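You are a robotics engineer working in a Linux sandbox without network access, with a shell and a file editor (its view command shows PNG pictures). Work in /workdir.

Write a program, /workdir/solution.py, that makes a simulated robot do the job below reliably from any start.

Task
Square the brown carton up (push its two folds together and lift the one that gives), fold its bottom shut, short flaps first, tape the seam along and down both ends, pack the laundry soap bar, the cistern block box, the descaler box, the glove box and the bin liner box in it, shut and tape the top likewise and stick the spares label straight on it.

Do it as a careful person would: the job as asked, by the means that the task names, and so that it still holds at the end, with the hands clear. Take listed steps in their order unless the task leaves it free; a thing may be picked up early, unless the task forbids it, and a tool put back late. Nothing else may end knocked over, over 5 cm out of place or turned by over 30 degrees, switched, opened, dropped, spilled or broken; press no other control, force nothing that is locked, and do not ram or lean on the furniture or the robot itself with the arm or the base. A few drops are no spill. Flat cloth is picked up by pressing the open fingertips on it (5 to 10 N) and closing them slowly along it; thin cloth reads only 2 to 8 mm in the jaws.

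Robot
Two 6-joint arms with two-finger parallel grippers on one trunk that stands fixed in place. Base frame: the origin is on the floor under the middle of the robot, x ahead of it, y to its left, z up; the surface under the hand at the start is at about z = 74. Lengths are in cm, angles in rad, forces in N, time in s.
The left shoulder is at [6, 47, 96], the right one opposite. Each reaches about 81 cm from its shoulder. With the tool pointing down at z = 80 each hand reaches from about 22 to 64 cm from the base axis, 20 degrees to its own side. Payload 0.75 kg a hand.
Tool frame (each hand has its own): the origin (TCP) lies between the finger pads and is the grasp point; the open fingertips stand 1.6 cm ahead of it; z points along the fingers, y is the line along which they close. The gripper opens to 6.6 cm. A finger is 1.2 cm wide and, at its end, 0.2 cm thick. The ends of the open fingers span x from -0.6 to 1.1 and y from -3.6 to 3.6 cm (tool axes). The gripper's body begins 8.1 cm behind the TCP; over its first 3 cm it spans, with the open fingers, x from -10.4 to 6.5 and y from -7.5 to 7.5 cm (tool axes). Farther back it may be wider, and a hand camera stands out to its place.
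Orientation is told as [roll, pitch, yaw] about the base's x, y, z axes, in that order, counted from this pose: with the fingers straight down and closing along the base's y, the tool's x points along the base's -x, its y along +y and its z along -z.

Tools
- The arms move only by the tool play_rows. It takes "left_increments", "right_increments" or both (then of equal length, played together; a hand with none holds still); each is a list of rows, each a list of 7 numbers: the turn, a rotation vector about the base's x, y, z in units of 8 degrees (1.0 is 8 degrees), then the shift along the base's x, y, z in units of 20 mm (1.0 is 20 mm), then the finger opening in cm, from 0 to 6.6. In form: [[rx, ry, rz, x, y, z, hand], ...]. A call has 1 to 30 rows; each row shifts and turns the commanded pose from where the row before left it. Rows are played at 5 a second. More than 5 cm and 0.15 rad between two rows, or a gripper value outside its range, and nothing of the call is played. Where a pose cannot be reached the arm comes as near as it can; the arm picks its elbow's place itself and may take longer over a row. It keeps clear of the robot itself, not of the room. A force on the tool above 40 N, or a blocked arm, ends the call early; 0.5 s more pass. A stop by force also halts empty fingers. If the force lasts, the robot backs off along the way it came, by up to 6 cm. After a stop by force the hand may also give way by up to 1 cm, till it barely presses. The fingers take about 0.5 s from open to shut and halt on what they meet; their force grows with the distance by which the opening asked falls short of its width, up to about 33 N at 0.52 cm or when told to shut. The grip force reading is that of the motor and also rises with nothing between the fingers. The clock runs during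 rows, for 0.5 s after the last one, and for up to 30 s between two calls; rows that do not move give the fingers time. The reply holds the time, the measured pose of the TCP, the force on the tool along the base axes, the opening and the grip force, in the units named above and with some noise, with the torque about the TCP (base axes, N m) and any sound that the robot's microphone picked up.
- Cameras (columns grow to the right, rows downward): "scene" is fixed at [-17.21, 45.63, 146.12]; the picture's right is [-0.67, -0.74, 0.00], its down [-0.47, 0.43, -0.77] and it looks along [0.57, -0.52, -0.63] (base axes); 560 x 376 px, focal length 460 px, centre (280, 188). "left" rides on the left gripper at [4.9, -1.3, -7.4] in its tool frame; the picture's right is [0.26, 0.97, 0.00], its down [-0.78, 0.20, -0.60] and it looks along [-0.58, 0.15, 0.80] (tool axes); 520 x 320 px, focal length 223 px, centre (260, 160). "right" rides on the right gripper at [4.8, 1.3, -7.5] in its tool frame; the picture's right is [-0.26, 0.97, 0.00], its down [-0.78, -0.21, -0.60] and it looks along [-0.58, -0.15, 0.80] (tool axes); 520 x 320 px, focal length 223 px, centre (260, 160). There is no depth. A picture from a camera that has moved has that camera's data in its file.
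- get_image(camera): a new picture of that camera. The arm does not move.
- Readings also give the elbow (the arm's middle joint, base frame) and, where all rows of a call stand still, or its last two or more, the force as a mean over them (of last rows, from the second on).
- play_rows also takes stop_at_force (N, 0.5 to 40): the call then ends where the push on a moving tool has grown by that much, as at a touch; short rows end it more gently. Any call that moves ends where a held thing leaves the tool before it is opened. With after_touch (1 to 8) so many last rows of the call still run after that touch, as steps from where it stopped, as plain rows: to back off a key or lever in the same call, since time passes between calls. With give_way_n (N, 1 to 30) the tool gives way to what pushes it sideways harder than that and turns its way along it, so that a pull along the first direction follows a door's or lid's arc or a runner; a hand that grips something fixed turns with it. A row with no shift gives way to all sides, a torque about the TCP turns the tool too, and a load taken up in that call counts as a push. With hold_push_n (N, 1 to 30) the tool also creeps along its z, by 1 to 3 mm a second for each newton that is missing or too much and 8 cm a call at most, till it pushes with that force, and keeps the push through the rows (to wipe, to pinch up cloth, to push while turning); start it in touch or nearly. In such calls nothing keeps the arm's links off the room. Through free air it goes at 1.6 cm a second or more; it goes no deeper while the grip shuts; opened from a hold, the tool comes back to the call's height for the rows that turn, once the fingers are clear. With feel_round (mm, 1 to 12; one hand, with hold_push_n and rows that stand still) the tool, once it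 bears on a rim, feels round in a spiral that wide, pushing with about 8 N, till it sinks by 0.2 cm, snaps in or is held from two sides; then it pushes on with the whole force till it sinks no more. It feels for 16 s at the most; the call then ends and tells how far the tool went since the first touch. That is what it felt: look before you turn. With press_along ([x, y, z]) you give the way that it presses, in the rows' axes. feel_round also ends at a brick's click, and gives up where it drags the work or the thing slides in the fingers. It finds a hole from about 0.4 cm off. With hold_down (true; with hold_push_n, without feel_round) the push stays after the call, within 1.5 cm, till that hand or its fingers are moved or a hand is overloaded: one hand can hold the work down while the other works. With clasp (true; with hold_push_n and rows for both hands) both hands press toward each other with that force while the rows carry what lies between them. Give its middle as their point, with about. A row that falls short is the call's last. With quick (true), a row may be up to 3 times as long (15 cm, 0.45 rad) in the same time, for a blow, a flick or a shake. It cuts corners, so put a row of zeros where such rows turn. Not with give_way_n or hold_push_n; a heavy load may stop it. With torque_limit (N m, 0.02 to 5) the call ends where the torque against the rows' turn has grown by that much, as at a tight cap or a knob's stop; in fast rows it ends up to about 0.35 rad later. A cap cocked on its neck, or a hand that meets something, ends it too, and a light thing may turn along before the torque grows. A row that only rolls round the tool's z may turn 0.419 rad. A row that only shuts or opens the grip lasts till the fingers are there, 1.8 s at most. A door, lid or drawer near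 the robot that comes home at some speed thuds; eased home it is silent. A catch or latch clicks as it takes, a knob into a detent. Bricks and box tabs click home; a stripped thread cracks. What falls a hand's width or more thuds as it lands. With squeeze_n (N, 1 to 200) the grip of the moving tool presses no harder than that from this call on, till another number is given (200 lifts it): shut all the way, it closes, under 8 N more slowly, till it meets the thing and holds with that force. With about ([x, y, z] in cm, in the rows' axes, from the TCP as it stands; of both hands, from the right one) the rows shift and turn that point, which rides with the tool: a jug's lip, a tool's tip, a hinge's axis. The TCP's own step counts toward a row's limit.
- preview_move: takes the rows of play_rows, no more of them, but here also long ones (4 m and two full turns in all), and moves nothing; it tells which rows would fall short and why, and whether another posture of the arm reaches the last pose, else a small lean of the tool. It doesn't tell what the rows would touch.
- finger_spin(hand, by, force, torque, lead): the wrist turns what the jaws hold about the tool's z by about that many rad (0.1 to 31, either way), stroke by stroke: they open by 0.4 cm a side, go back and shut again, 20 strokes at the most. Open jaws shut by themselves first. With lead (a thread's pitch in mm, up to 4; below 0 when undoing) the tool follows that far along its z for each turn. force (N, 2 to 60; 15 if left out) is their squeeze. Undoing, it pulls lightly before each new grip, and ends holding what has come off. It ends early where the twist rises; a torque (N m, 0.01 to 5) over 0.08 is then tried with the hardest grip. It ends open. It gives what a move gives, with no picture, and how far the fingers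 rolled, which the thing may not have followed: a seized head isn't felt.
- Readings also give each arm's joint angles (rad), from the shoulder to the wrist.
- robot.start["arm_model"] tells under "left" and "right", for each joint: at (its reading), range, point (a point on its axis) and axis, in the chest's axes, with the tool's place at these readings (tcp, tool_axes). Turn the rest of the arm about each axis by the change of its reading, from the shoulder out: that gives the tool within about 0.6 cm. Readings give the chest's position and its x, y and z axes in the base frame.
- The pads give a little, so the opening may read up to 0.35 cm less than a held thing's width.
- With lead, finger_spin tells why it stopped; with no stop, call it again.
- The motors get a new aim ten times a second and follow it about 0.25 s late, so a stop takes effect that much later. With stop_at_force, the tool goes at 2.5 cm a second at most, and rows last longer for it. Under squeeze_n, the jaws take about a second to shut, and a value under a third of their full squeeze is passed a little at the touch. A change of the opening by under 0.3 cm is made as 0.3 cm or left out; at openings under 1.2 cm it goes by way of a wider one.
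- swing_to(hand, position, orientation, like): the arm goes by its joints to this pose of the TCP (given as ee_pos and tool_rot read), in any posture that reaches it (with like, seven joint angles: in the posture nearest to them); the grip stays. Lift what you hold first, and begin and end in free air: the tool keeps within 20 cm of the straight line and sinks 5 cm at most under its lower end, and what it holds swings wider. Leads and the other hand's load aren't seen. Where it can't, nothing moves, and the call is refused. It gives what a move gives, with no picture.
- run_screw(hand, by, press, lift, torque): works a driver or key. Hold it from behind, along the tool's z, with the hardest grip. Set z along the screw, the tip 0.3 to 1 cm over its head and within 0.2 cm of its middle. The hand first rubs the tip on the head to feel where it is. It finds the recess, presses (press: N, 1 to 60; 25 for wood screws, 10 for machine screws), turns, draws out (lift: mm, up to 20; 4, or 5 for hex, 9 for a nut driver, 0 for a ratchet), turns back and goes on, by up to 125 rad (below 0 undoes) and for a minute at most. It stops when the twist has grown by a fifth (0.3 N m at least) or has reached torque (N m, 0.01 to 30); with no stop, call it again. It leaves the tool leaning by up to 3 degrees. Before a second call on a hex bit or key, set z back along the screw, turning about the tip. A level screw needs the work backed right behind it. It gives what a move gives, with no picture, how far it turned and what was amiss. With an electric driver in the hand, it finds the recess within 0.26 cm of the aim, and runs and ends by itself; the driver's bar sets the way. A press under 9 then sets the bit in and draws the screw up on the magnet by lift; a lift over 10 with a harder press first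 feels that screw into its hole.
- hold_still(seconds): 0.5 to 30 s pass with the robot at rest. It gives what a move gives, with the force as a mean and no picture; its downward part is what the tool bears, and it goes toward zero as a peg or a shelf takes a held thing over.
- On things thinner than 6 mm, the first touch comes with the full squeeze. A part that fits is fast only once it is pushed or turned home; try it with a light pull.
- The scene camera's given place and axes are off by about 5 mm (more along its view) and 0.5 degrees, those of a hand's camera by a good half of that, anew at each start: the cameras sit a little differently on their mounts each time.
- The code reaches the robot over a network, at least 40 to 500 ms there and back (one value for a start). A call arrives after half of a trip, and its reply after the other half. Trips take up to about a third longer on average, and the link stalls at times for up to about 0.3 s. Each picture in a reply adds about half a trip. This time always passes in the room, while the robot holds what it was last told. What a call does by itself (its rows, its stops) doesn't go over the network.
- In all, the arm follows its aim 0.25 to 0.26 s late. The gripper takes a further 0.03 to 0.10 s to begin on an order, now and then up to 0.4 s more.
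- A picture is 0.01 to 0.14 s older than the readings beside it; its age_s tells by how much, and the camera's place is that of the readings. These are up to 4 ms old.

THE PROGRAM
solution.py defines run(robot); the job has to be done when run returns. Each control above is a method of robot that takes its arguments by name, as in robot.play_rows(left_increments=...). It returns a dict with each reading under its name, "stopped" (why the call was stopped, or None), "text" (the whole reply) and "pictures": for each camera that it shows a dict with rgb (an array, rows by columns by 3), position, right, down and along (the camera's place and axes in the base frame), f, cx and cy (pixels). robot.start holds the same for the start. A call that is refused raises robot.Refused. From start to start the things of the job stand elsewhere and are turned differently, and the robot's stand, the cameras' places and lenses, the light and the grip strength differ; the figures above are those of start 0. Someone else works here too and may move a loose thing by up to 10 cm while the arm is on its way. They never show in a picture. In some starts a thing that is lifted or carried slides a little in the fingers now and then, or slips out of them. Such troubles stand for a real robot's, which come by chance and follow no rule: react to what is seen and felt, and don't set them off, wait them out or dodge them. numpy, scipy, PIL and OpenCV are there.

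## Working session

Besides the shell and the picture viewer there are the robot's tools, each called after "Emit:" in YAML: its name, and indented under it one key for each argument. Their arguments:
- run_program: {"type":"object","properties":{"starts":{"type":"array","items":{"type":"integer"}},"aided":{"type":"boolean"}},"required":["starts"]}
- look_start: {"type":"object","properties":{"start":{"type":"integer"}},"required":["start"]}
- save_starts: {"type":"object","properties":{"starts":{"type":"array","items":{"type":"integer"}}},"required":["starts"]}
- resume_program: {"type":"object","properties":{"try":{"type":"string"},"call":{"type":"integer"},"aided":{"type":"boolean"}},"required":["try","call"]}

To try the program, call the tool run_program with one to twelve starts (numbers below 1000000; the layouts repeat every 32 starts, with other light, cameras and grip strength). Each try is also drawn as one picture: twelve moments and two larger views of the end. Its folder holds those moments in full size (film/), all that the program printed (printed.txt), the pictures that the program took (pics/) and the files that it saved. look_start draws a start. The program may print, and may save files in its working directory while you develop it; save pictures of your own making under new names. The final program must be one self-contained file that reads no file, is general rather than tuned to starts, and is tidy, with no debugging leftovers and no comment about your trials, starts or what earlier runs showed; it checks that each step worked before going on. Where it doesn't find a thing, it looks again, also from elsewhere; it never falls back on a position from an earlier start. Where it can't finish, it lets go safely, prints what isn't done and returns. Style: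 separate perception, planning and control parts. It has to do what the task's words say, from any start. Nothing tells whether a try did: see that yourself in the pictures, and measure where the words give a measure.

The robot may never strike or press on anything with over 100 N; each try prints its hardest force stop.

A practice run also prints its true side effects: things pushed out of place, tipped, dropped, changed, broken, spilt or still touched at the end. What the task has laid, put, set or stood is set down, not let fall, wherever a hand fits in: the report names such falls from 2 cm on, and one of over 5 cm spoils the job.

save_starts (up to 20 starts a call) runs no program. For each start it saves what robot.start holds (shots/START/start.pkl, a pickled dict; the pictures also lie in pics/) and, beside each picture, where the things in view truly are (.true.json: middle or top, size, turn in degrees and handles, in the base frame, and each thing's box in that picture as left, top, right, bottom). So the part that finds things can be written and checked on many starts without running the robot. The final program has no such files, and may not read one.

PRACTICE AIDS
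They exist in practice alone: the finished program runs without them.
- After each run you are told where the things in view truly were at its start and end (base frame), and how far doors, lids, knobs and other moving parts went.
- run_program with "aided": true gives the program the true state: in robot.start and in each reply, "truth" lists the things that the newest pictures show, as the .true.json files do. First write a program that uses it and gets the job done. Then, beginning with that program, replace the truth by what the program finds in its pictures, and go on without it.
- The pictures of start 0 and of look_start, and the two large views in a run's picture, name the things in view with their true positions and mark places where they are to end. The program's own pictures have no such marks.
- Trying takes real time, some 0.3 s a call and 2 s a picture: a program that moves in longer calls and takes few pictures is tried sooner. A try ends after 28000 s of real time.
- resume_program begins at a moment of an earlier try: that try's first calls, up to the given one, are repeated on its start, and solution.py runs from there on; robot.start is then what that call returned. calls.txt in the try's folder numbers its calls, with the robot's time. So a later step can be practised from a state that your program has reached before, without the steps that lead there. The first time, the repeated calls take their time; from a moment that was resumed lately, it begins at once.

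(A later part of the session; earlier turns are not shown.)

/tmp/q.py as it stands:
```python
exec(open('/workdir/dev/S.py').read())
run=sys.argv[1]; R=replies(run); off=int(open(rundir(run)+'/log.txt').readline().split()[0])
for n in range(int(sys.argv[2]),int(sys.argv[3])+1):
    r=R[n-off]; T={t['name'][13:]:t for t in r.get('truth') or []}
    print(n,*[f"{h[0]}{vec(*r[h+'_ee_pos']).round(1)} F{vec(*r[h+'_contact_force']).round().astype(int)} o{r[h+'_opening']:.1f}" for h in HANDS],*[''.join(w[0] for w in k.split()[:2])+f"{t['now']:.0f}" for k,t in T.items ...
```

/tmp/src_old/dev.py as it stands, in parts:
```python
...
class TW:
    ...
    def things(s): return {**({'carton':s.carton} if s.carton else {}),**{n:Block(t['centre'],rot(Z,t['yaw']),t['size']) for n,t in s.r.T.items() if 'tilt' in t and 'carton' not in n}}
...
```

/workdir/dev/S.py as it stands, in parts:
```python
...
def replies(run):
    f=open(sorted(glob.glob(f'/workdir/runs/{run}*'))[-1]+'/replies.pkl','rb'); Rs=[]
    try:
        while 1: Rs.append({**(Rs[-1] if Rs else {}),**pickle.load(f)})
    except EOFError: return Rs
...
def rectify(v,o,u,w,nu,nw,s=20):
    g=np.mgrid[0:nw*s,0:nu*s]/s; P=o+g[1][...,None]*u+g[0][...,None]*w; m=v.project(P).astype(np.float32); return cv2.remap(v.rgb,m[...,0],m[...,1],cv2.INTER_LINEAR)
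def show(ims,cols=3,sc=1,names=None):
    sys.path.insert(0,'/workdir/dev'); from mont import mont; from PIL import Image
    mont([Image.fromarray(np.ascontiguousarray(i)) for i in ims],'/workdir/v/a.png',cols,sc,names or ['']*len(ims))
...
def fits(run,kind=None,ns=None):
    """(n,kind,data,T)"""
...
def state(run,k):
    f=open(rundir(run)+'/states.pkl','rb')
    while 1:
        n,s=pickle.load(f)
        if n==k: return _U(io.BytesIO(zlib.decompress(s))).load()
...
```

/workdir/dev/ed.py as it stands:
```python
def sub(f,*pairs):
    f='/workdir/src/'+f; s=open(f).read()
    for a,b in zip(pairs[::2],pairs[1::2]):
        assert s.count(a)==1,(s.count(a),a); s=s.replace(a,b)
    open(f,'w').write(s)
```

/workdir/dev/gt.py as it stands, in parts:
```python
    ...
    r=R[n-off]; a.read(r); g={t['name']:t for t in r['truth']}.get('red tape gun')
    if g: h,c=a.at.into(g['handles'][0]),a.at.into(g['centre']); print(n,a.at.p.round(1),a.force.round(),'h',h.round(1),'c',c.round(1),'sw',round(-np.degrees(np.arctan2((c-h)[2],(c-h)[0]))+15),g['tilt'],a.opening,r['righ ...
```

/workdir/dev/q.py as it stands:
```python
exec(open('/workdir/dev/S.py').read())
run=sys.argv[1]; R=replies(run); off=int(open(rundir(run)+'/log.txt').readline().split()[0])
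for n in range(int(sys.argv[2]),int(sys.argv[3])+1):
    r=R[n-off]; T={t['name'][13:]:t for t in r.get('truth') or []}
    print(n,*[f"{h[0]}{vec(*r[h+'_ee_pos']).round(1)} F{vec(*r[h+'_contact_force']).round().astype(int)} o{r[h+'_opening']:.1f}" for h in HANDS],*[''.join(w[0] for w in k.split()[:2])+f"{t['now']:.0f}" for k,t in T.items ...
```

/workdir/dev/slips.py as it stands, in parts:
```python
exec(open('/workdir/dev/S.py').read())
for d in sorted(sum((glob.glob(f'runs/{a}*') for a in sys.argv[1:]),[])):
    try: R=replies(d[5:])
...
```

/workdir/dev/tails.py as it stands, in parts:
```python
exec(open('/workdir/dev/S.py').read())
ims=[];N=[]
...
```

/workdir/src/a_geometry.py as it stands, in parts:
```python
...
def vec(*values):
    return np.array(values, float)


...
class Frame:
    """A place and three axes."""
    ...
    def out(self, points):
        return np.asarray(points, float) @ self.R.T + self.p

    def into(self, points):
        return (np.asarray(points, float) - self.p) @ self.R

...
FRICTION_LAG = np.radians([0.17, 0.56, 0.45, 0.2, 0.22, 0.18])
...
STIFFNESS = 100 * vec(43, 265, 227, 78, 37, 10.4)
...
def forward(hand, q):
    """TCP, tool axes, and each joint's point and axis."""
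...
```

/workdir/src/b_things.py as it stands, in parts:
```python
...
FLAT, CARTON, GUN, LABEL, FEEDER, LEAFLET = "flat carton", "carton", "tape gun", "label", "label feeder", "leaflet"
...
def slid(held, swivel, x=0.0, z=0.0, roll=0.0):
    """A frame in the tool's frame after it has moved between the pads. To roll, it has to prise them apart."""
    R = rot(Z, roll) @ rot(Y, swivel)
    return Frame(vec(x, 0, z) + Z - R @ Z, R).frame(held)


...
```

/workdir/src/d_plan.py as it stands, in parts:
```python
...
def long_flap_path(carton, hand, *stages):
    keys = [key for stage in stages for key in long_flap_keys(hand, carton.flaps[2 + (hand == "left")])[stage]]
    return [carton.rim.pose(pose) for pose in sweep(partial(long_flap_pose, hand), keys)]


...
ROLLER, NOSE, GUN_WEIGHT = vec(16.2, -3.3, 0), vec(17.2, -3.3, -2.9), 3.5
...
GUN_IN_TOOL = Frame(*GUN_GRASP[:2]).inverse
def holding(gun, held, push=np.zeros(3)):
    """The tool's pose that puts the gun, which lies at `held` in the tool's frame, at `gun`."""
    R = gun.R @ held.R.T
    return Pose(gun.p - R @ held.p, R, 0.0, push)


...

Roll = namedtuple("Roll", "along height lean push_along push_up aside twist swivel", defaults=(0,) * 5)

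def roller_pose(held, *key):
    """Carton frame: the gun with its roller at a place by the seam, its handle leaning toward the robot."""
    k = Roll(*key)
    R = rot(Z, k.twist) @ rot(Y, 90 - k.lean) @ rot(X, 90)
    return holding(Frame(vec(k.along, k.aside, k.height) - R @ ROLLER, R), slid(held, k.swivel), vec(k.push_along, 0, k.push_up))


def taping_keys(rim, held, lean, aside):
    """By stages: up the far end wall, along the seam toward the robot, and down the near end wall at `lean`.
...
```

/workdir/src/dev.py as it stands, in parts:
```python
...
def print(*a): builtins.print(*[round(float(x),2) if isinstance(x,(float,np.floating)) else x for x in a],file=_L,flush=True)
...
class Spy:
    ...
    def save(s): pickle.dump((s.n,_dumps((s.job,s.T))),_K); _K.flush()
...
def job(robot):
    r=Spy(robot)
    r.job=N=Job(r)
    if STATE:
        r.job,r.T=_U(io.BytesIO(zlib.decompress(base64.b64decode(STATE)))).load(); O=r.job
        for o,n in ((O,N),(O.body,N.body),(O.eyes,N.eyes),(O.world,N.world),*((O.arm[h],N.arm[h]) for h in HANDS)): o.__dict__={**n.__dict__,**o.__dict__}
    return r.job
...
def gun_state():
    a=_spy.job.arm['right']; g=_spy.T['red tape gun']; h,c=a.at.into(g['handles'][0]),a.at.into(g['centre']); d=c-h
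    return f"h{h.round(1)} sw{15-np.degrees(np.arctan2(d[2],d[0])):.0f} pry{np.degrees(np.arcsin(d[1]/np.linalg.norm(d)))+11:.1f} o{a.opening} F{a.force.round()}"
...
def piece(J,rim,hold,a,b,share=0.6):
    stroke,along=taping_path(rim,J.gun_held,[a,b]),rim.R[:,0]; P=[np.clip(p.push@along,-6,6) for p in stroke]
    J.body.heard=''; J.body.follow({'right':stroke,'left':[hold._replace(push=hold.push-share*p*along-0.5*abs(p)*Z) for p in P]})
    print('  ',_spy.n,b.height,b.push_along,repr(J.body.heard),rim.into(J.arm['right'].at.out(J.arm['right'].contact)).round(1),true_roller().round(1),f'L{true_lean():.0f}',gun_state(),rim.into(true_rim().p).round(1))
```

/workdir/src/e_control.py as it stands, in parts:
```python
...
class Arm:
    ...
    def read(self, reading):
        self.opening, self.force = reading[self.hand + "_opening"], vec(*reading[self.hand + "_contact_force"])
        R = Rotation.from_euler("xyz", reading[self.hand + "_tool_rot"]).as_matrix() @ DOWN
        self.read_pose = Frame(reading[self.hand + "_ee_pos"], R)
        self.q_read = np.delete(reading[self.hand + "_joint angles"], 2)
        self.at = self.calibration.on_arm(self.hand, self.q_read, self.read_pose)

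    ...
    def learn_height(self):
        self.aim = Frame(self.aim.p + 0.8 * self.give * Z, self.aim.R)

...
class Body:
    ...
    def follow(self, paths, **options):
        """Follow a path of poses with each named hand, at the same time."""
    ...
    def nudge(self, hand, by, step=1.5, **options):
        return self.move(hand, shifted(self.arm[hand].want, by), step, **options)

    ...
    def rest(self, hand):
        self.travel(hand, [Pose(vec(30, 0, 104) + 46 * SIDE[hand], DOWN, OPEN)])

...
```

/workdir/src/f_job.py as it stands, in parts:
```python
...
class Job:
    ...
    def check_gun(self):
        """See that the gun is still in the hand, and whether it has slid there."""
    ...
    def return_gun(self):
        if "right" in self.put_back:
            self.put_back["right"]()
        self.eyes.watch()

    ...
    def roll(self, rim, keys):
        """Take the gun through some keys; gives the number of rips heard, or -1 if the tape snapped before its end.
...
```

```bash
cd /workdir && export OMP_NUM_THREADS=1 && grep -n "def sweep" -A16 src/a_geometry.py; grep -n "def line" -A12 src/a_geometry.py; grep -n "^STIFF\|^FRICTION_LAG" src/*_*.py; grep -n "def slid" -A8 src/*_*.py | head -14; grep -n "def find_held" -A14 src/b_*.py; python3 - <<'E'
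exec(open('/workdir/dev/S.py').read())
J,_=state('130_start32',569); a=J.arm['right']
def C(run,n,off):
    a.read(replies(run)[n-off]); q=a.q_read; p,R,pts,ax=forward('right',q); Jm=np.cross(ax,p+R@GUN_IN_TOOL.out(ROLLER)-pts)
    print((Jm.T@(Jm/STIFFNESS[:,None])).round(2), 'fric',(Jm*FRICTION_LAG[:,None])[:,0].round(2))
C('131_start32',573,569); C('127_start32',582,0);C('127_start32',230,0)
E
```

```text
109:def sweep(pose_at, keys, step=1.0, turn=0.08):
110-    """Poses of pose_at(*key) as its arguments run evenly through the keys."""
111-    path = [pose_at(*keys[0])]
112-    for a, b in zip(keys, keys[1:]):
113-        a, b = vec(*a), vec(*b)
114-        middle, end = pose_at(*(a + b) / 2), pose_at(*b)
115-        n = len(line(path[-1], middle, step, turn)) + len(line(middle, end, step, turn))
116-        path += [pose_at(*(a + (b - a) * t)) for t in np.arange(1, n + 1) / n]
117-    return path
118-
119-
120:def sweep_both(pose_at, keys, step=1.0, turn=0.08):
121-    """The same for both hands, in step; pose_at takes the hand first."""
122-    keys = np.array(keys, float)
123-    even = [keys[0]]
124-    for a, b in zip(keys, keys[1:]):
125-        n = max(len(sweep(partial(pose_at, hand), (a, b), step, turn)) for hand in HANDS)
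126-        even += list(np.linspace(a, b, n)[1:])
127-    return {hand: [pose_at(hand, *key) for key in even] for hand in HANDS}
128-
129-
130-def gauss_newton(residuals, values, step=1e-3):
131-    """One step toward the least sum of squares."""
132-    now = residuals(values)
133-    slopes = np.column_stack([(residuals(values + d) - now) / step for d in np.eye(len(values)) * step])
134-    return values - np.linalg.lstsq(slopes, now, rcond=None)[0]
135-
136-
90:def line(a, b, step=1.5, turn=0.08):
91-    """Poses from a (left out) to b."""
92-    w = to_rotvec(b.R @ a.R.T)
93-    n = int(np.ceil(max(np.linalg.norm(b.p - a.p) / step, np.linalg.norm(w) / turn,
94-                        np.linalg.norm(b.push - a.push) / 4, 1e-6)))
95-    return [Pose(a.p + (b.p - a.p) * t, from_rotvec(w * t) @ a.R, b.grip, a.push + (b.push - a.push) * t)
96-            for t in np.arange(1, n + 1) / n]
97-
98-
99-def descent(pose, height):
100-    return [shifted(pose, height * Z)] + line(shifted(pose, height * Z), pose)
101-
102-
src/a_geometry.py:218:FRICTION_LAG = np.radians([0.17, 0.56, 0.45, 0.2, 0.22, 0.18])
src/a_geometry.py:220:STIFFNESS = 100 * vec(43, 265, 227, 78, 37, 10.4)
src/b_things.py:194:def slid(held, swivel, x=0.0, z=0.0, roll=0.0):
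src/b_things.py-195-    """A frame in the tool's frame after it has moved between the pads. To roll, it has to prise them apart."""
src/b_things.py-196-    R = rot(Z, roll) @ rot(Y, swivel)
src/b_things.py-197-    return Frame(vec(x, 0, z) + Z - R @ Z, R).frame(held)
src/b_things.py-198-
src/b_things.py-199-
src/b_things.py-200-def find_held(shape, tool, held, views, support, steps=(4, 0.5, 0.5)):
src/b_things.py-201-    """Where a thing lies in the tool's frame that lay at `held` in it."""
src/b_things.py-202-    guesses = [(angle, 0, 0, 0)[:len(steps)] for angle in (-30, -15, 0, 15, 30)]
--
src/d_plan.py:13:def sliding_paths(flat, goal):
src/d_plan.py-14-    """By hand, just over the flat carton: one stroke of fingertips toward the goal. One hand shifts it, two turn it."""
src/d_plan.py-15-    turn = np.clip(wrap(goal.yaw - flat.yaw), -45, 45) * (np.linalg.norm(goal.p - flat.p) < 3)
src/d_plan.py-16-    hands, apart = (HANDS, 11) if abs(turn) > 5 else (("right",), 0)
src/b_things.py:200:def find_held(shape, tool, held, views, support, steps=(4, 0.5, 0.5)):
src/b_things.py-201-    """Where a thing lies in the tool's frame that lay at `held` in it."""
src/b_things.py-202-    guesses = [(angle, 0, 0, 0)[:len(steps)] for angle in (-30, -15, 0, 15, 30)]
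src/b_things.py-203-    fit = best_fit(lambda eye, *values: shape(eye, tool.frame(slid(held, *values))), views, guesses, steps, 2)
src/b_things.py-204-    return slid(held, *fit.refined(steps).values) if fit.support > support else None
src/b_things.py-205-
src/b_things.py-206-
src/b_things.py-207-def find_leaflet(spots):
src/b_things.py-208-    """The leaning sheet on which most of the spots beyond the things lie, as a thick block."""
src/b_things.py-209-    spots = spots[span((50, -70, TABLE + 3), (98, 40, TABLE + 30)).distance(spots) < 0]
src/b_things.py-210-
src/b_things.py-211-    def on_sheet(R):
src/b_things.py-212-        depths = spots @ R[:, 0]
src/b_things.py-213-        counts, edges = np.histogram(depths, np.arange(-60, 120, 0.5))
src/b_things.py-214-        return spots[np.abs(depths - edges[np.convolve(counts, (1, 1)).argmax()]) < 0.5] @ R
[[ 0.85 -0.49 -0.02]
 [-0.49  0.62  0.09]
 [-0.02  0.09  0.25]] fric [-0.12 -0.14 -0.23 -0.    0.09 -0.05]
[[ 0.5  -0.23  0.18]
 [-0.23  0.29  0.12]
 [ 0.18  0.12  0.43]] fric [-0.12 -0.01 -0.02  0.04 -0.02 -0.03]
[[ 0.46 -0.2   0.13]
 [-0.2   0.17  0.05]
 [ 0.13  0.05  0.47]] fric [-0.12  0.02  0.09  0.04 -0.03 -0.02]
```

```bash
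cd /workdir && export OMP_NUM_THREADS=1 && grep -n "^PLATFORM" src/*_*.py; grep -n "def carton_places" -A14 src/d_site.py; grep -n "def body_balls" -B8 -A16 src/c_travel.py; python3 dev/q.py 127_start32 581 582;  python3 dev/q.py 128_start32 570 590 | tail -12; cat runs/128*/log.txt | cut -c1-120
```

```text
src/b_things.py:8:PLATFORM = span((-30, -65, 76.8), (17.7, 65, 83))
57:def carton_places(world):
58-    """Where the carton is worked on: in the reach of both hands and to the right of the label feeder.
59-
60-    Where it would overhang the table, it stands farther out and nearer to the arm that has to stretch most.
61-    """
62-    feeder = np.vstack([block.surface() for name in (FEEDER, LABEL) for block in world.bulk(name)])
63-    out = np.clip((world.near_edge - 25) / 4.5, 0, 1)
64-    wanted = {"bottom": vec(35, -6.5, 1) + out * vec(3.5, -3, -3), "packing": vec(33.3, -6.5, -3) + out * vec(3.2, 2, 0),
65-              "top": vec(40.7, -6.5, -3)}
66-    return {name: upright(x, (feeder[feeder[:, 0] < x + 14, 1] - 11.5).min(initial=y), TABLE, yaw)
67-            for name, (x, y, yaw) in wanted.items()}
68-
69-
70-def work_way(*places):
71-    """The room that the carton takes at its places, and the hands when they tip it over."""
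1-
2-
3-# ======================================================================
4-# Planning: free moves
5-# ======================================================================
6-
7:def body_balls(hand, q, grip, load=None):
8-    """Centres and radii of balls that cover an arm, its gripper and its load."""
9-    p, R, points, _ = forward(hand, q)
10-    local = gripper_points(grip) if load is None else np.vstack([gripper_points(grip), load])
11-    links = np.vstack([np.linspace(points[0], points[2], 7)[4:], np.linspace(points[2], points[3], 8)[1:]])
12-    return np.vstack([local @ R.T + p, links]), np.r_[np.zeros(len(local)), np.full(len(links), 4.5)]
13-
14-
15-class Room:
16-    """What one arm has to keep clear of."""
17-
18-    def __init__(self, hand, blocks, other_arm, grip, load):
19-        self.hand, self.grip, self.load = hand, grip, load
20-        self.blocks = [Block(shoulder(hand) - 6 * Z, np.eye(3), (16, 16, 20)), *blocks]
21-        self.other_arm = other_arm
22-
23-    def clearance(self, q):
581 l[33.3  0.5 85.5] F[-2  3 13] o0.0 r[13.4 -4.9 96.3] F[1 2 0] o2.2 lt90 ft90 lw88 bt90 rt90 [60.4, 20.0, 77.7]
582 l[33.3  0.5 85.5] F[-1  0 11] o0.0 r[14.4 -5.4 92.4] F[ 1 -1  1] o2.4 lt90 ft90 lw88 bt90 rt90 [60.4, 20.0, 77.7]
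579 l[35.4  0.1 85.5] F[ 0  1 11] o0.0 r[ 23.7  -6.3 103.8] F[ 5  6 -5] o2.2 ft90 lt90 lw88 bt90 lb90 rt90 [60.4, 20.0, 77.7]
580 l[35.4  0.1 85.5] F[ 0  2 11] o0.0 r[17.1 -5.9 98.7] F[2 1 2] o2.2 ft90 lt90 lw88 bt90 lb90 rt90 [60.4, 20.0, 77.7]
581 l[35.4  0.1 85.5] F[-1  1 10] o0.0 r[12.4 -5.5 94.8] F[0 1 0] o2.2 ft90 lt90 lw88 bt90 lb90 rt90 [60.4, 20.0, 77.7]
582 l[35.4  0.1 85.5] F[ 0  2 10] o0.0 r[13.5 -5.7 91.8] F[ 0 -4  1] o2.2 ft90 lt90 lw88 bt90 lb90 rt90 [60.4, 20.0, 77.7]
583 l[35.4  0.1 85.5] F[ 1  0 11] o0.0 r[10.2 -5.4 96.8] F[  0   0 -13] o2.2 ft90 lt90 lw88 bt90 lb90 rt90 [60.4, 20.0, 77.7]
584 l[35.4  0.1 85.5] F[ 1  1 10] o0.0 r[  9.2  -5.5 104.2] F[ -1   1 -12] o2.2 ft90 lt90 lw88 bt90 lb90 rt90 [60.4, 20.0, 77.7]
585 l[35.4  3.1 92.4] F[ 6 -6 -4] o0.0 r[  9.2  -5.5 104.2] F[  0   2 -11] o2.2 ft90 lt90 bt90 lw88 rt90 lb90 [60.4, 20.0, 77.7]
586 l[49.8 12.8 99.6] F[ 7 -4 -2] o6.6 r[  9.2  -5.5 104.2] F[  1   2 -11] o2.2 ft90 rt90 bt90 lt90 lw88 lb90 [60.4, 20.0, 77.7]
587 l[ 54.5  29.4 103.7] F[ 8 -3 -1] o6.6 r[  9.2  -5.5 104.2] F[  0   1 -11] o2.2 lt90 lw88 ft90 bt90 lb90 rt90 [60.4, 20.0, 77.7]
588 l[ 29.8  46.2 104.2] F[ 7 -1  1] o6.6 r[  9.2  -5.5 104.2] F[  1   1 -11] o2.2 lt90 lw88 ft90 bt90 lb90 [12.4, -5.5, 104.2]
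589 l[ 29.8  46.2 104.2] F[ 7 -1  2] o6.6 r[ 44.4 -25.7 113.9] F[-7  0 -6] o2.2 bt90 rt90 lt90 ft90 lw88 lb90 [45.7, -24.6, 108.8]
590 l[ 29.8  46.2 104.2] F[ 6 -2  3] o6.6 r[ 51.  -34.2 106.2] F[ 2 -1 -5] o2.2 bt90 rt90 ft90 lt90 lw88 [50.8, -34.6, 101.5]
515 shut_long_flaps
   c 533 3 (40.7 -6.4 -2) sh-0 [90 90  0 89] e[ 0.1  0.2 -0. ] y-2.0 bb90 fb90 lb90 rb90 ft90 lt90 rt90 lw88
   c 549 3 (40.6 -6.4 -2) sh1 [90 90 89 89] e[ 0.1  0.2 -0. ] y-2.0 bb90 fb90 lb90 rb90 bt90 ft89 lt90 rt90 lw88
549 tape_seam 62
549 take_gun
549 settle_gun
   r 572 14.8 0  [14.8 -0.1 -3.9] [14.8 -0.  -4.1]
   r 573 13.5 2  [13.4 -0.4 -0.4] [13.4  1.1 -1.1]
   r 575 1 4  [0.4 0.2 1.3] [-1.3  0.6  1.4]
   r 578 -10.4 5  [-10.4   0.    1.7] [-10.5   0.7   1.4]
   r 581 -14.8 0  [-14.9   0.3  -0.6] [-14.8   0.3  -0.9]
   r 582 -14.2 0  [-14.    0.   -3.8] [-14.   -0.2  -4.2]
   r 584 -18 -1 snap [-17.9  -0.2   9. ] [-17.8  -0.2   8.6]
588 lay_gun
   c 609 5 (40.7 -6.4 -2) sh2 [90 90 89 89] e[ 0.2  0.2 -0. ] y-2.0 bb90 fb90 lb90 rb90 bt90 ft90 lt90 rt90 lw88
```

```bash
cd /workdir && PYTHONPATH=dev python3 - <<'E'
from ed import sub
sub('d_plan.py','aside twist swivel", defaults=(0,) * 5)','aside twist swivel cant", defaults=(0,) * 6)',
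 '''    return holding(Frame(vec(k.along, k.aside, k.height) - R @ ROLLER, R), slid(held, k.swivel), vec(k.push_along, 0, k.push_up))''',
 '''    gun = Frame(vec(k.along, k.aside, k.height) - R @ ROLLER, R)
    return holding(gun, slid(held, k.swivel, roll=k.cant), vec(k.push_along, 0, k.push_up))''')
E
sed -i "s/print('  ',_spy.n,b.height,b.push_along,/print('  ',_spy.n,b.height,b.push_along,round(b.cant),/; s/rim.into(J.arm\['right'\].at.out(J.arm\['right'\].contact)).round(1),true_roller().round(1),f'L/rim.into(J.arm['right'].at.out(slid(J.gun_held,b.swivel,roll=b.cant).out(ROLLER))).round(1),true_roller().round(1),f'L/" src/dev.py
dev/b 130_start32 569 <<'E'
def run(robot):
    J=job(robot); rim=J.world.things[CARTON].rim; hold=J.arm['left'].want
    J.check_gun(); K=taping_keys(rim,J.gun_held,66,{})
    def go(**k):
        nonlocal last
        new=last._replace(**k); piece(J,rim,hold,last,new); last=new
    ks=[k._replace(lean=max(k.lean,5)) for k in K['reach']]; J.roll(rim,ks); last=ks[-1]
    go(along=13.5); go(push_along=-3)
    for c in (4,8,11): go(cant=-c)
    go(height=-2.5,push_up=1); go(height=-1.2); go(height=0); go(cant=-7); go(cant=-3); go(cant=0); go(height=.3,push_along=0)
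    J.roll(rim,[last]+K['far half'][1:]); J.body.follow({'left':long_flap_path(J.world.things[CARTON], "left", "aside")})
    J.roll(rim,K['near half']); J.roll(rim,K['corner']); last=K['corner'][-1]; hold=J.arm['left'].want
    _spy.save(); print(_spy.n,'CORNER',gun_state())
    go(along=-13.5,push_up=-1); go(push_along=3)
    for c in (3,6,9,12,15,18): go(cant=c)
    go(height=-2.2); go(height=-3.7); go(push_along=0,push_up=0); go(along=-16.5); go(along=-18,height=9)
    J.body.nudge("left", 7 * Z + 3 * Y); J.body.rest('left'); J.return_gun()
E
```

```text
(no output)
```

Emit:
resume_program:
  try: "130_start32"
  call: 569
  aided: true

```text
start 32: the program ran to its end; ended at 1831 s after 70 calls; force stops 0; side effects: sp carton left is still touched; picture: runs/132_start32/film.png
truly, at the start (base frame, cm): brown carton middle [37.3, -2.0, 74.2], turned -77.0 degrees; laundry soap bar middle [43.0, 17.2, 75.7], turned 16.0 degrees; brown carton inside top [32.7, -3.0, 82.8], turned -77.0 degrees; cistern block box middle [50.9, 35.1, 75.5], turned -167.0 degrees; descaler box middle [34.7, 29.3, 75.8], turned 161.0 degrees; glove box middle [46.1, -34.0, 75.9], turned 0.0 degrees; bin liner box middle [59.2, -32.0, 76.0], turned 16.0 degrees; spares label middle [57.9, 20.6, 81.5], turned -105.0 degrees; brown carton back bottom flap middle [31.7, -20.7, 75.2], turned to 0.0 degrees (shut 90.0, open 0.0); brown carton back wall middle [41.1, -18.5, 75.2], turned to 178.0 degrees (shut 90.0, open 0.0); brown carton front bottom flap middle [27.9, -4.1, 74.2], turned to 0.0 degrees (shut 90.0, open 0.0); brown carton left bottom flap middle [27.5, -0.6, 74.9], turned to 0.0 degrees (shut 90.0, open 0.0); brown carton left wall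 middle [36.5, 1.5, 74.9], turned to 2.0 degrees (shut 90.0, open 0.0); brown carton right bottom flap middle [32.8, -24.0, 74.5], turned to -0.0 degrees (shut 90.0, open 0.0); brown carton back top flap middle [50.5, -16.4, 75.2], turned to 0.0 degrees (shut 90.0, open 0.0); brown carton front top flap middle [46.7, 0.2, 74.2], turned to 0.0 degrees (shut 90.0, open 0.0)
truly, at the end (base frame, cm): brown carton middle [29.7, 1.9, 79.5], turned 3.0 degrees; spares label middle [57.9, 20.6, 81.5], turned -105.0 degrees; brown carton left wall middle [18.1, -7.3, 79.5], turned to 88.6 degrees (shut 90.0, open 0.0); brown carton left top flap middle [22.5, -7.0, 84.4], turned to 89.7 degrees (shut 90.0, open 0.0); brown carton back top flap middle [30.7, -11.1, 84.8], turned to 89.7 degrees (shut 90.0, open 0.0); brown carton front top flap middle [29.9, -2.4, 84.8], turned to 90.0 degrees (shut 90.0, open 0.0); brown carton back wall middle [30.9, -15.4, 79.5], turned to 91.4 degrees (shut 90.0, open 0.0); brown carton right top flap middle [38.2, -6.5, 84.4], turned to 89.7 degrees (shut 90.0, open 0.0); brown carton right wall middle [42.5, -6.2, 79.5], turned to 88.6 degrees (shut 90.0, open 0.0); label feeder middle [60.4, 20.0, 77.7], turned -105.0 degrees
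truly, parts that move: brown carton back bottom flap turns from 90 (shut) to 0 (open) degrees: 0 at the start, 0 to 0 on the way, 0 at the end; brown carton back wall turns from 90 (shut) to 0 (open) degrees: 178 at the start, 91.4 to 178 on the way, 91.4 at the end; brown carton front bottom flap turns from 90 (shut) to 0 (open) degrees: 0 at the start, 0 to 0 on the way, 0 at the end; brown carton left bottom flap turns from 90 (shut) to 0 (open) degrees: 0 at the start, 0 to 0 on the way, 0 at the end; brown carton left wall turns from 90 (shut) to 0 (open) degrees: 2 at the start, 2 to 88.6 on the way, 88.6 at the end; brown carton right bottom flap turns from 90 (shut) to 0 (open) degrees: -0 at the start, -0 to -0 on the way, -0 at the end; brown carton back top flap turns from 90 (shut) to 0 (open) degrees: 0 at the start, 0 to 90.3 on the way, 89.7 at the end; brown carton front top flap turns from 90 (shut) to 0 (open) degrees: 0 at the start, 0 to 90.3 on the way, 90 at the end
```

```bash
cd /workdir && cat runs/132*/log.txt | sed 's/  */ /g' | cut -c1-150
```

```text
 r 572 14.8 0 [14.9 0.1 -3.4] [14.8 0.2 -3.6]
 573 -4 0 0 '' [13.5 -0.4 -5.6] [13.3 -0.2 -5.8] L4 h[-5.1 -0. -1.3] sw1 pry0.9 o2.18 F[15. 6. -8.] [-0.1 -0.2 0. ]
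 574 -4 -3 0 '' [12.8 0.2 -5.6] [13.4 0.5 -5.9] L6 h[-5.1 0.2 -1.4] sw1 pry-1.6 o2.23 F[17. 6. -8.] [-0.1 -0.2 0. ]
 575 -4 -3 -4 '' [12.9 0.2 -5.5] [13.3 0.5 -5.9] L6 h[-5. 0.5 -1.4] sw1 pry-5.1 o2.31 F[11. 3. -8.] [-0.1 -0.2 0. ]
 576 -4 -3 -8 'rip' [12.9 0.2 -5.5] [13.4 0.7 -6. ] L7 h[-4.8 0.9 -1.4] sw-0 pry-9.3 o2.41 F[10. 2. -9.] [-0.1 -0.2 0. ]
 577 -4 -3 -11 '' [13.1 0.2 -5.5] [13.2 0.4 -6. ] L6 h[-4.7 1.1 -1.4] sw0 pry-11.0 o2.48 F[18. 5. -8.] [-0.1 -0.2 0. ]
 578 -2.5 -3 -11 'snap, rip' [13. 0.1 -3.9] [13.3 0.4 -4.4] L6 h[-4.7 1.2 -1.4] sw0 pry-11.5 o2.49 F[ 6. 2. -11.] [-0.1 -0.2 0. ]
 579 -1.2 -3 -11 'rip' [13. 0.3 -2.3] [13.3 0.8 -2.8] L6 h[-4.7 1.1 -1.4] sw0 pry-11.6 o2.49 F[ 4. -1. -9.] [-0.1 -0.2 0. ]
 580 0 -3 -11 '' [13. 0.2 -1.4] [13.3 0.7 -1.9] L6 h[-4.8 1.1 -1.5] sw-0 pry-11.5 o2.49 F[ 8. 1. -10.] [-0.1 -0.2 0. ]
 581 0 -3 -7 '' [11.8 0.4 -1.2] [13.3 0.7 -1.8] L7 h[-4.7 1.2 -1.4] sw1 pry-11.7 o2.49 F[ 6. 1. -9.] [-0.1 -0.2 0. ]
 582 0 -3 -3 '' [11.7 0.7 -1. ] [13.3 1.3 -1.7] L7 h[-4.7 0.8 -1.5] sw-0 pry-7.8 o2.39 F[ 7. 2. -7.] [-0.1 -0.2 0. ]
 583 0 -3 0 '' [11.5 0.8 -0.9] [13.4 1.4 -1.7] L8 h[-4.7 0.6 -1.5] sw0 pry-5.7 o2.31 F[ 5. 1. -8.] [-0.1 -0.2 0. ]
 584 0.3 0 0 '' [13.2 -0.2 -0.9] [13.3 1.1 -1.7] L4 h[-4.4 0.1 -1.7] sw-3 pry-0.0 o2.18 F[ 4. 0. -9.] [-0.1 -0.2 0. ]
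 r 586 1 2 [ 4.8 -2.3 -1.5] [12.4 -0.7 -2.8]
 r 589 -10.4 2 [-9.3 -0.4 1.1] [2.5 3.6 1.4]
 r 592 -14.3 -1 snap [-13.9 0.3 0.7] [-6.8 1.9 1.3]
592 CORNER h[-3.2 0.1 -1.9] sw-4 pry-3.4 o2.25 F[-2. 1. 5.]
 593 -0.8 0 0 '' [-13.3 -0.1 -1. ] [-5.1 1.8 1.2] L76 h[-3. 0.6 -2. ] sw-5 pry-9.5 o2.41 F[-2. 5. -3.] [-4.8 -0.5 0. ]
 594 -0.8 3 0 'rip' [-12. -0.9 -1. ] [-3.8 0.8 1.3] L76 h[-3. 0.6 -2. ] sw-5 pry-9.8 o2.42 F[-1. 2. 2.] [-4.8 -0.5 0. ]
 595 -0.8 3 3 '' [-12.2 -1.1 -1.7] [-3.6 0.5 1.2] L76 h[-3. 0.6 -1.9] sw-5 pry-9.5 o2.42 F[ 0. 2. -1.] [-4.8 -0.5 0. ]
 596 -0.8 3 6 '' [-12.3 -1.2 -1.9] [-3.4 0.7 1.2] L76 h[-2.9 0.4 -2. ] sw-6 pry-7.2 o2.37 F[0. 2. 1.] [-4.8 -0.5 0. ]
 597 -0.8 3 9 '' [-12.3 -1.2 -2. ] [-3.3 0.7 1.2] L76 h[-2.9 0.3 -1.9] sw-6 pry-4.7 o2.3 F[1. 1. 0.] [-4.8 -0.5 0. ]
 598 -0.8 3 12 '' [-12.3 -1.4 -2.2] [-3.2 0.8 1.1] L76 h[-2.9 0.1 -2. ] sw-6 pry-2.2 o2.24 F[1. 1. 2.] [-4.8 -0.5 0. ]
 599 -0.8 3 15 '' [-12.4 -1.5 -2.3] [-3.2 0.7 1.1] L76 h[-2.8 -0. -2.1] sw-6 pry0.1 o2.18 F[1. 1. 2.] [-4.8 -0.5 0. ]
 600 -0.8 3 18 '' [-12.7 -1.4 -2.7] [-3.1 1. 1.2] L77 h[-2.8 -0. -2. ] sw-7 pry0.7 o2.18 F[ 2. 2. -0.] [-4.8 -0.5 0. ]
 601 -2.2 3 18 '' [-12.3 -1.3 -3.2] [-2.8 1.2 1.1] L79 h[-2.7 -0.1 -2. ] sw-7 pry0.5 o2.18 F[ 0. -2. 4.] [-4.8 -0.5 0. ]
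 602 -3.7 3 18 '' [-12. -0.9 -3.9] [-2.6 1.1 1.2] L83 h[-2.9 0. -2. ] sw-5 pry-1.4 o2.21 F[-0. -4. 5.] [-4.8 -0.5 0. ]
 603 -3.7 0 18 '' [-13. -0.4 -4. ] [-3.5 1.7 1.2] L82 h[-2.9 0.1 -1.9] sw-5 pry-1.8 o2.21 F[ 1. -3. 4.] [-4.8 -0.5 0. ]
 604 -3.7 0 18 '' [-16. -0.3 -4. ] [-6.5 1.9 1.2] L82 h[-2.9 0.1 -2. ] sw-5 pry-1.8 o2.21 F[ 2. -5. 4.] [-4.8 -0.5 0. ]
 606 9 0 18 'snap' [-18.4 -0.7 7. ] [-8.7 1.7 10.9] L76 h[-2.7 -0.1 -2. ] sw-7 pry1.2 o2.18 F[ 0. 0. -10.] [-4.8 -0.5 0. ]
610 lay_gun
 h 617 (array([2.3, 0. , 0.6]), -7)
 c 631 5 (30.3 -6.5 2) sh3 [90 90 87 87] e[ 0. 0.3 -0. ] y3.0 bb90 fb90 lb90 rb90 bt90 ft90 lt90 rt90 lw89
```

```bash
cd /workdir && dev/b 130_start32 569 <<'E'
def run(robot):
    J=job(robot); rim=J.world.things[CARTON].rim; hold=J.arm['left'].want; A=J.arm['right']
    J.check_gun(); K=taping_keys(rim,J.gun_held,66,{})
    def go(**k):
        nonlocal last
        new=last._replace(**k); piece(J,rim,hold,last,new); last=new
    ks=[k._replace(lean=max(k.lean,7)) for k in K['reach']]; J.roll(rim,ks); last=ks[-1]
    go(along=13.5); A.learn_height(); go(push_along=-3,cant=-12)
    go(height=-2,push_up=1); go(height=0); go(cant=-3); go(cant=0); go(push_along=-2);go(push_along=-1); go(height=.3,push_along=0); A.learn_height()
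    J.roll(rim,[last]+[k._replace(height=k.height+.5*(k.height>2)) for k in K['far half'][1:]]); J.body.follow({'left':long_flap_path(J.world.things[CARTON], "left", "aside")})
    J.roll(rim,K['near half']); J.roll(rim,K['corner']); last=K['corner'][-1]; hold=J.arm['left'].want
    _spy.save(); print(_spy.n,'CORNER',gun_state())
    go(along=-13.5,push_up=-1); go(push_along=3)
    for c in (3,6,9,12,15,18): go(cant=c)
    go(height=-2.2); go(height=-3.7); go(push_along=0,push_up=0); go(along=-16.5); go(along=-18,height=9)
    J.body.nudge("left", 7 * Z + 3 * Y); J.body.rest('left'); J.return_gun()
E
```

```text
(no output)
```

Emit:
resume_program:
  try: "130_start32"
  call: 569
  aided: true

```text
start 32: the program ran to its end; ended at 1822 s after 65 calls; force stops 0; side effects: none; picture: runs/133_start32/film.png
truly, at the start (base frame, cm): brown carton middle [37.3, -2.0, 74.2], turned -77.0 degrees; laundry soap bar middle [43.0, 17.2, 75.7], turned 16.0 degrees; brown carton inside top [32.7, -3.0, 82.8], turned -77.0 degrees; cistern block box middle [50.9, 35.1, 75.5], turned -167.0 degrees; descaler box middle [34.7, 29.3, 75.8], turned 161.0 degrees; glove box middle [46.1, -34.0, 75.9], turned 0.0 degrees; bin liner box middle [59.2, -32.0, 76.0], turned 16.0 degrees; spares label middle [57.9, 20.6, 81.5], turned -105.0 degrees; brown carton back bottom flap middle [31.7, -20.7, 75.2], turned to 0.0 degrees (shut 90.0, open 0.0); brown carton back wall middle [41.1, -18.5, 75.2], turned to 178.0 degrees (shut 90.0, open 0.0); brown carton front bottom flap middle [27.9, -4.1, 74.2], turned to 0.0 degrees (shut 90.0, open 0.0); brown carton left bottom flap middle [27.5, -0.6, 74.9], turned to 0.0 degrees (shut 90.0, open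 0.0); brown carton left wall middle [36.5, 1.5, 74.9], turned to 2.0 degrees (shut 90.0, open 0.0); brown carton right bottom flap middle [32.8, -24.0, 74.5], turned to -0.0 degrees (shut 90.0, open 0.0); brown carton back top flap middle [50.5, -16.4, 75.2], turned to 0.0 degrees (shut 90.0, open 0.0); brown carton front top flap middle [46.7, 0.2, 74.2], turned to 0.0 degrees (shut 90.0, open 0.0)
truly, at the end (base frame, cm): brown carton middle [40.6, 2.2, 79.5], turned -2.0 degrees; spares label middle [57.9, 20.6, 81.5], turned -105.0 degrees; brown carton left top flap middle [32.6, -6.1, 84.4], turned to 90.0 degrees (shut 90.0, open 0.0); brown carton left wall middle [28.3, -6.0, 79.5], turned to 88.5 degrees (shut 90.0, open 0.0); brown carton back top flap middle [40.5, -10.9, 84.8], turned to 90.2 degrees (shut 90.0, open 0.0); brown carton back wall middle [40.3, -15.2, 79.5], turned to 91.5 degrees (shut 90.0, open 0.0); brown carton front top flap middle [40.4, -2.1, 84.8], turned to 90.3 degrees (shut 90.0, open 0.0); brown carton right top flap middle [48.3, -6.9, 84.4], turned to 90.0 degrees (shut 90.0, open 0.0); brown carton right wall middle [52.6, -7.0, 79.5], turned to 88.5 degrees (shut 90.0, open 0.0); label feeder middle [60.4, 20.0, 77.7], turned -105.0 degrees
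truly, parts that move: brown carton back bottom flap turns from 90 (shut) to 0 (open) degrees: 0 at the start, 0 to 0 on the way, 0 at the end; brown carton back wall turns from 90 (shut) to 0 (open) degrees: 178 at the start, 91.5 to 178 on the way, 91.5 at the end; brown carton front bottom flap turns from 90 (shut) to 0 (open) degrees: 0 at the start, 0 to 0 on the way, 0 at the end; brown carton left bottom flap turns from 90 (shut) to 0 (open) degrees: 0 at the start, 0 to 0 on the way, 0 at the end; brown carton left wall turns from 90 (shut) to 0 (open) degrees: 2 at the start, 2 to 88.5 on the way, 88.5 at the end; brown carton right bottom flap turns from 90 (shut) to 0 (open) degrees: -0 at the start, -0 to -0 on the way, -0 at the end; brown carton back top flap turns from 90 (shut) to 0 (open) degrees: 0 at the start, 0 to 90.3 on the way, 90.2 at the end; brown carton front top flap turns from 90 (shut) to 0 (open) degrees: 0 at the start, 0 to 90.3 on the way, 90.3 at the end
```

```bash
cd /workdir && cat runs/133*/log.txt | sed 's/  */ /g' | cut -c1-150
```

```text
 r 572 14.8 0 [14.7 -0. -3.8] [14.6 0.2 -4.1]
 573 -4 0 0 '' [13.5 -0.2 -5.1] [13.4 -0.1 -5.4] L6 h[-5.1 0.1 -1.3] sw1 pry0.4 o2.18 F[15. 6. -8.] [-0.1 -0.2 0. ]
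 574 -4 -3 -12 'rip' [13.5 -0.2 -4.3] [13.3 0. -4.8] L7 h[-4.7 1.1 -1.4] sw0 pry-11.0 o2.49 F[ 6. 1. -8.] [-0.1 -0.2 0. ]
 575 -2 -3 -12 'rip' [13.4 0.2 -1.9] [13.4 0.7 -2.4] L7 h[-4.7 1.1 -1.5] sw-1 pry-11.5 o2.48 F[ 6. 0. -10.] [-0.1 -0.2 0. ]
 576 0 -3 -12 'rip' [13.3 0.2 -0. ] [13.4 0.6 -0.5] L7 h[-4.7 1.2 -1.4] sw-0 pry-11.8 o2.49 F[ 7. 2. -8.] [-0.1 -0.2 0. ]
 577 0 -3 -3 '' [11.8 0.9 0.3] [13.2 1.6 -0.4] L9 h[-4.7 0.7 -1.5] sw-0 pry-6.9 o2.37 F[10. 3. -7.] [-0.1 -0.2 0. ]
 578 0 -3 0 '' [11.8 1. 0.6] [13.4 2.1 -0.2] L9 h[-4.6 0.5 -1.5] sw-1 pry-4.5 o2.3 F[ 8. 3. -7.] [-0.1 -0.2 0. ]
 579 0 -2 0 '' [12.2 0.8 0.5] [13.4 1.9 -0.2] L9 h[-4.6 0.4 -1.6] sw-1 pry-3.4 o2.25 F[10. 3. -7.] [-0.1 -0.2 0. ]
 580 0 -1 0 '' [12.9 0.5 0.5] [13.3 1.9 -0.2] L7 h[-4.5 0.1 -1.7] sw-3 pry-0.8 o2.21 F[ 5. 3. -8.] [-0.1 -0.2 0. ]
 581 0.3 0 0 '' [13.3 0.3 0.7] [13.4 1.7 -0. ] L7 h[-4.5 0.1 -1.7] sw-3 pry0.0 o2.18 F[ 2. 1. -9.] [-0.1 -0.2 0. ]
 r 583 1 4 [0.5 0.1 1.9] [-0.2 0.3 1.5]
 r 586 -10.4 5 [-10.4 -0.3 2. ] [-10.7 0.6 1.4]
 r 589 -14.3 0 [-14.2 -0.1 0. ] [-13.9 0.2 -0.3]
589 CORNER h[-4.8 -0.1 -1.6] sw0 pry0.7 o2.18 F[-0. 0. 1.]
 590 -0.8 0 0 '' [-14. 0.1 -1.3] [-13.7 0.3 -1.8] L64 h[-4.7 -0.1 -1.6] sw0 pry1.0 o2.18 F[-2. 1. -0.] [-0.1 -0.2 0. ]
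 591 -0.8 3 0 '' [-13.6 -0.1 -1.4] [-13.9 -0.2 -2.7] L61 h[-4.7 -0.3 -1.6] sw1 pry3.9 o2.25 F[-3. 1. -4.] [-0.1 -0.2 0. ]
 592 -0.8 3 3 '' [-13.6 -0.2 -1.7] [-13.8 -0.4 -2.9] L60 h[-4.6 -0.6 -1.5] sw1 pry6.5 o2.32 F[-3. 0. -1.] [-0.1 -0.2 0. ]
 593 -0.8 3 6 'rip' [-13.7 -0.2 -1.8] [-13.8 -0.4 -2.9] L60 h[-4.6 -0.8 -1.5] sw1 pry9.2 o2.38 F[-4. 2. -1.] [-0.1 -0.2 0. ]
 594 -0.8 3 9 '' [-13.8 -0.2 -2. ] [-13.8 -0.3 -2.9] L60 h[-4.6 -1.1 -1.7] sw1 pry11.5 o2.45 F[-4. 0. -2.] [-0.1 -0.2 0. ]
 595 -0.8 3 12 '' [-13.9 -0.2 -2.1] [-13.8 -0.3 -2.9] L60 h[-4.5 -1.3 -1.6] sw1 pry13.8 o2.53 F[-3. 2. -3.] [-0.1 -0.2 0. ]
 596 -0.8 3 15 '' [-14.1 -0.2 -2.3] [-13.8 -0.4 -2.8] L61 h[-4.5 -1.4 -1.6] sw1 pry15.5 o2.59 F[-4. 2. -1.] [-0.1 -0.2 0. ]
 597 -0.8 3 18 '' [-14.4 -0.3 -2.5] [-13.7 -0.4 -2.4] L62 h[-4.5 -1.5 -1.6] sw1 pry16.7 o2.65 F[-3. 2. -2.] [-0.1 -0.2 0. ]
 598 -2.2 3 18 '' [-14.3 -0.1 -3.4] [-13.8 -0.6 -3.5] L62 h[-4.5 -1.5 -1.5] sw2 pry17.5 o2.65 F[-6. -2. 1.] [-0.1 -0.2 0. ]
 599 -3.7 3 18 'rip' [-14.3 0. -4.6] [-13.8 -0.5 -4.7] L63 h[-4.5 -1.5 -1.5] sw2 pry17.4 o2.66 F[-6. -4. 1.] [-0.1 -0.2 0. ]
 600 -3.7 0 18 '' [-14.3 0.3 -4.4] [-13.8 -0.2 -4.5] L64 h[-4.5 -1.6 -1.5] sw2 pry17.4 o2.66 F[-2. -3. -0.] [-0.1 -0.2 0. ]
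 601 -3.7 0 18 '' [-16.5 0.1 -3.8] [-16. -0.4 -3.9] L66 h[-4.6 -1.6 -1.5] sw2 pry17.5 o2.66 F[ 1. -5. 0.] [-0.1 -0.2 0. ]
 603 9 0 18 'snap' [-17.8 -0.1 8.9] [-17.2 -0.4 8.7] L66 h[-4.4 -1.6 -1.5] sw2 pry17.6 o2.66 F[ 0. 1. -12.] [-0.1 -0.2 0. ]
607 lay_gun
 c 628 5 (40.6 -6.3 -3) sh2 [90 90 88 88] e[ 0.2 0.2 -0. ] y-2.0 bb90 fb90 lb90 rb90 bt90 ft90 lt90 rt90 lw88
```

```bash
cd /workdir && export OMP_NUM_THREADS=1 && cat > dev/tails.py <<'E'
exec(open('/workdir/dev/S.py').read())
ims=[];N=[]
for d in sum((sorted(glob.glob(f'runs/{a}*')) for a in sys.argv[1:]),[]):
    run=d[5:]; R=replies(run); L=open(d+'/log.txt').read().split('\n')
    for n,k,(V,c,*_),T in fits(run,'tails'):
        rs=[l.split() for l in L if l.startswith('   r') and int(l.split()[1])<n][-6:]; row=[]
        for end in (1,-1):
            v=max(V,key=lambda v:end*v.p[0]) if V else None
            row.append(rectify(v,c.rim.out((end*12.35,-5*end,1.2)),end*c.R[:,1],-Z,10,11,10) if v and end*c.into(v.p)[0]>13 else np.zeros((110,100,3),np.uint8))
        ims.append(np.hstack(row)); N.append(f"{d.split('start')[1]} {' '.join(r[3] for r in rs[:5])} g{np.percentile([r['right_grip_force'] for r in R if r['right_grip_force']>18],50):.0f}")
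show(ims,min(6,len(ims)),1.2,N)
E
python3 dev/tails.py 133 128; python3 - <<'E'
exec(open('/workdir/dev/S.py').read())
for d in sorted(glob.glob('runs/12[2-7]*')):
    try: R=replies(d[5:]); print(d[-2:],np.percentile([r['right_grip_force'] for r in R if r['right_grip_force']>18 and 2.1<r['right_opening']<2.3],50).round(1),end='; ')
    except Exception: pass
E
```

```text
38 30.0; 39 27.0; 51 32.1; 58 24.0; 38 29.9; 38 30.1; 38 29.9; 32 24.0; 35 32.0; 36 25.0; 37 32.9; 40 27.0; 41 33.1; 43 28.0; 45 30.0; 46 33.0; 
```

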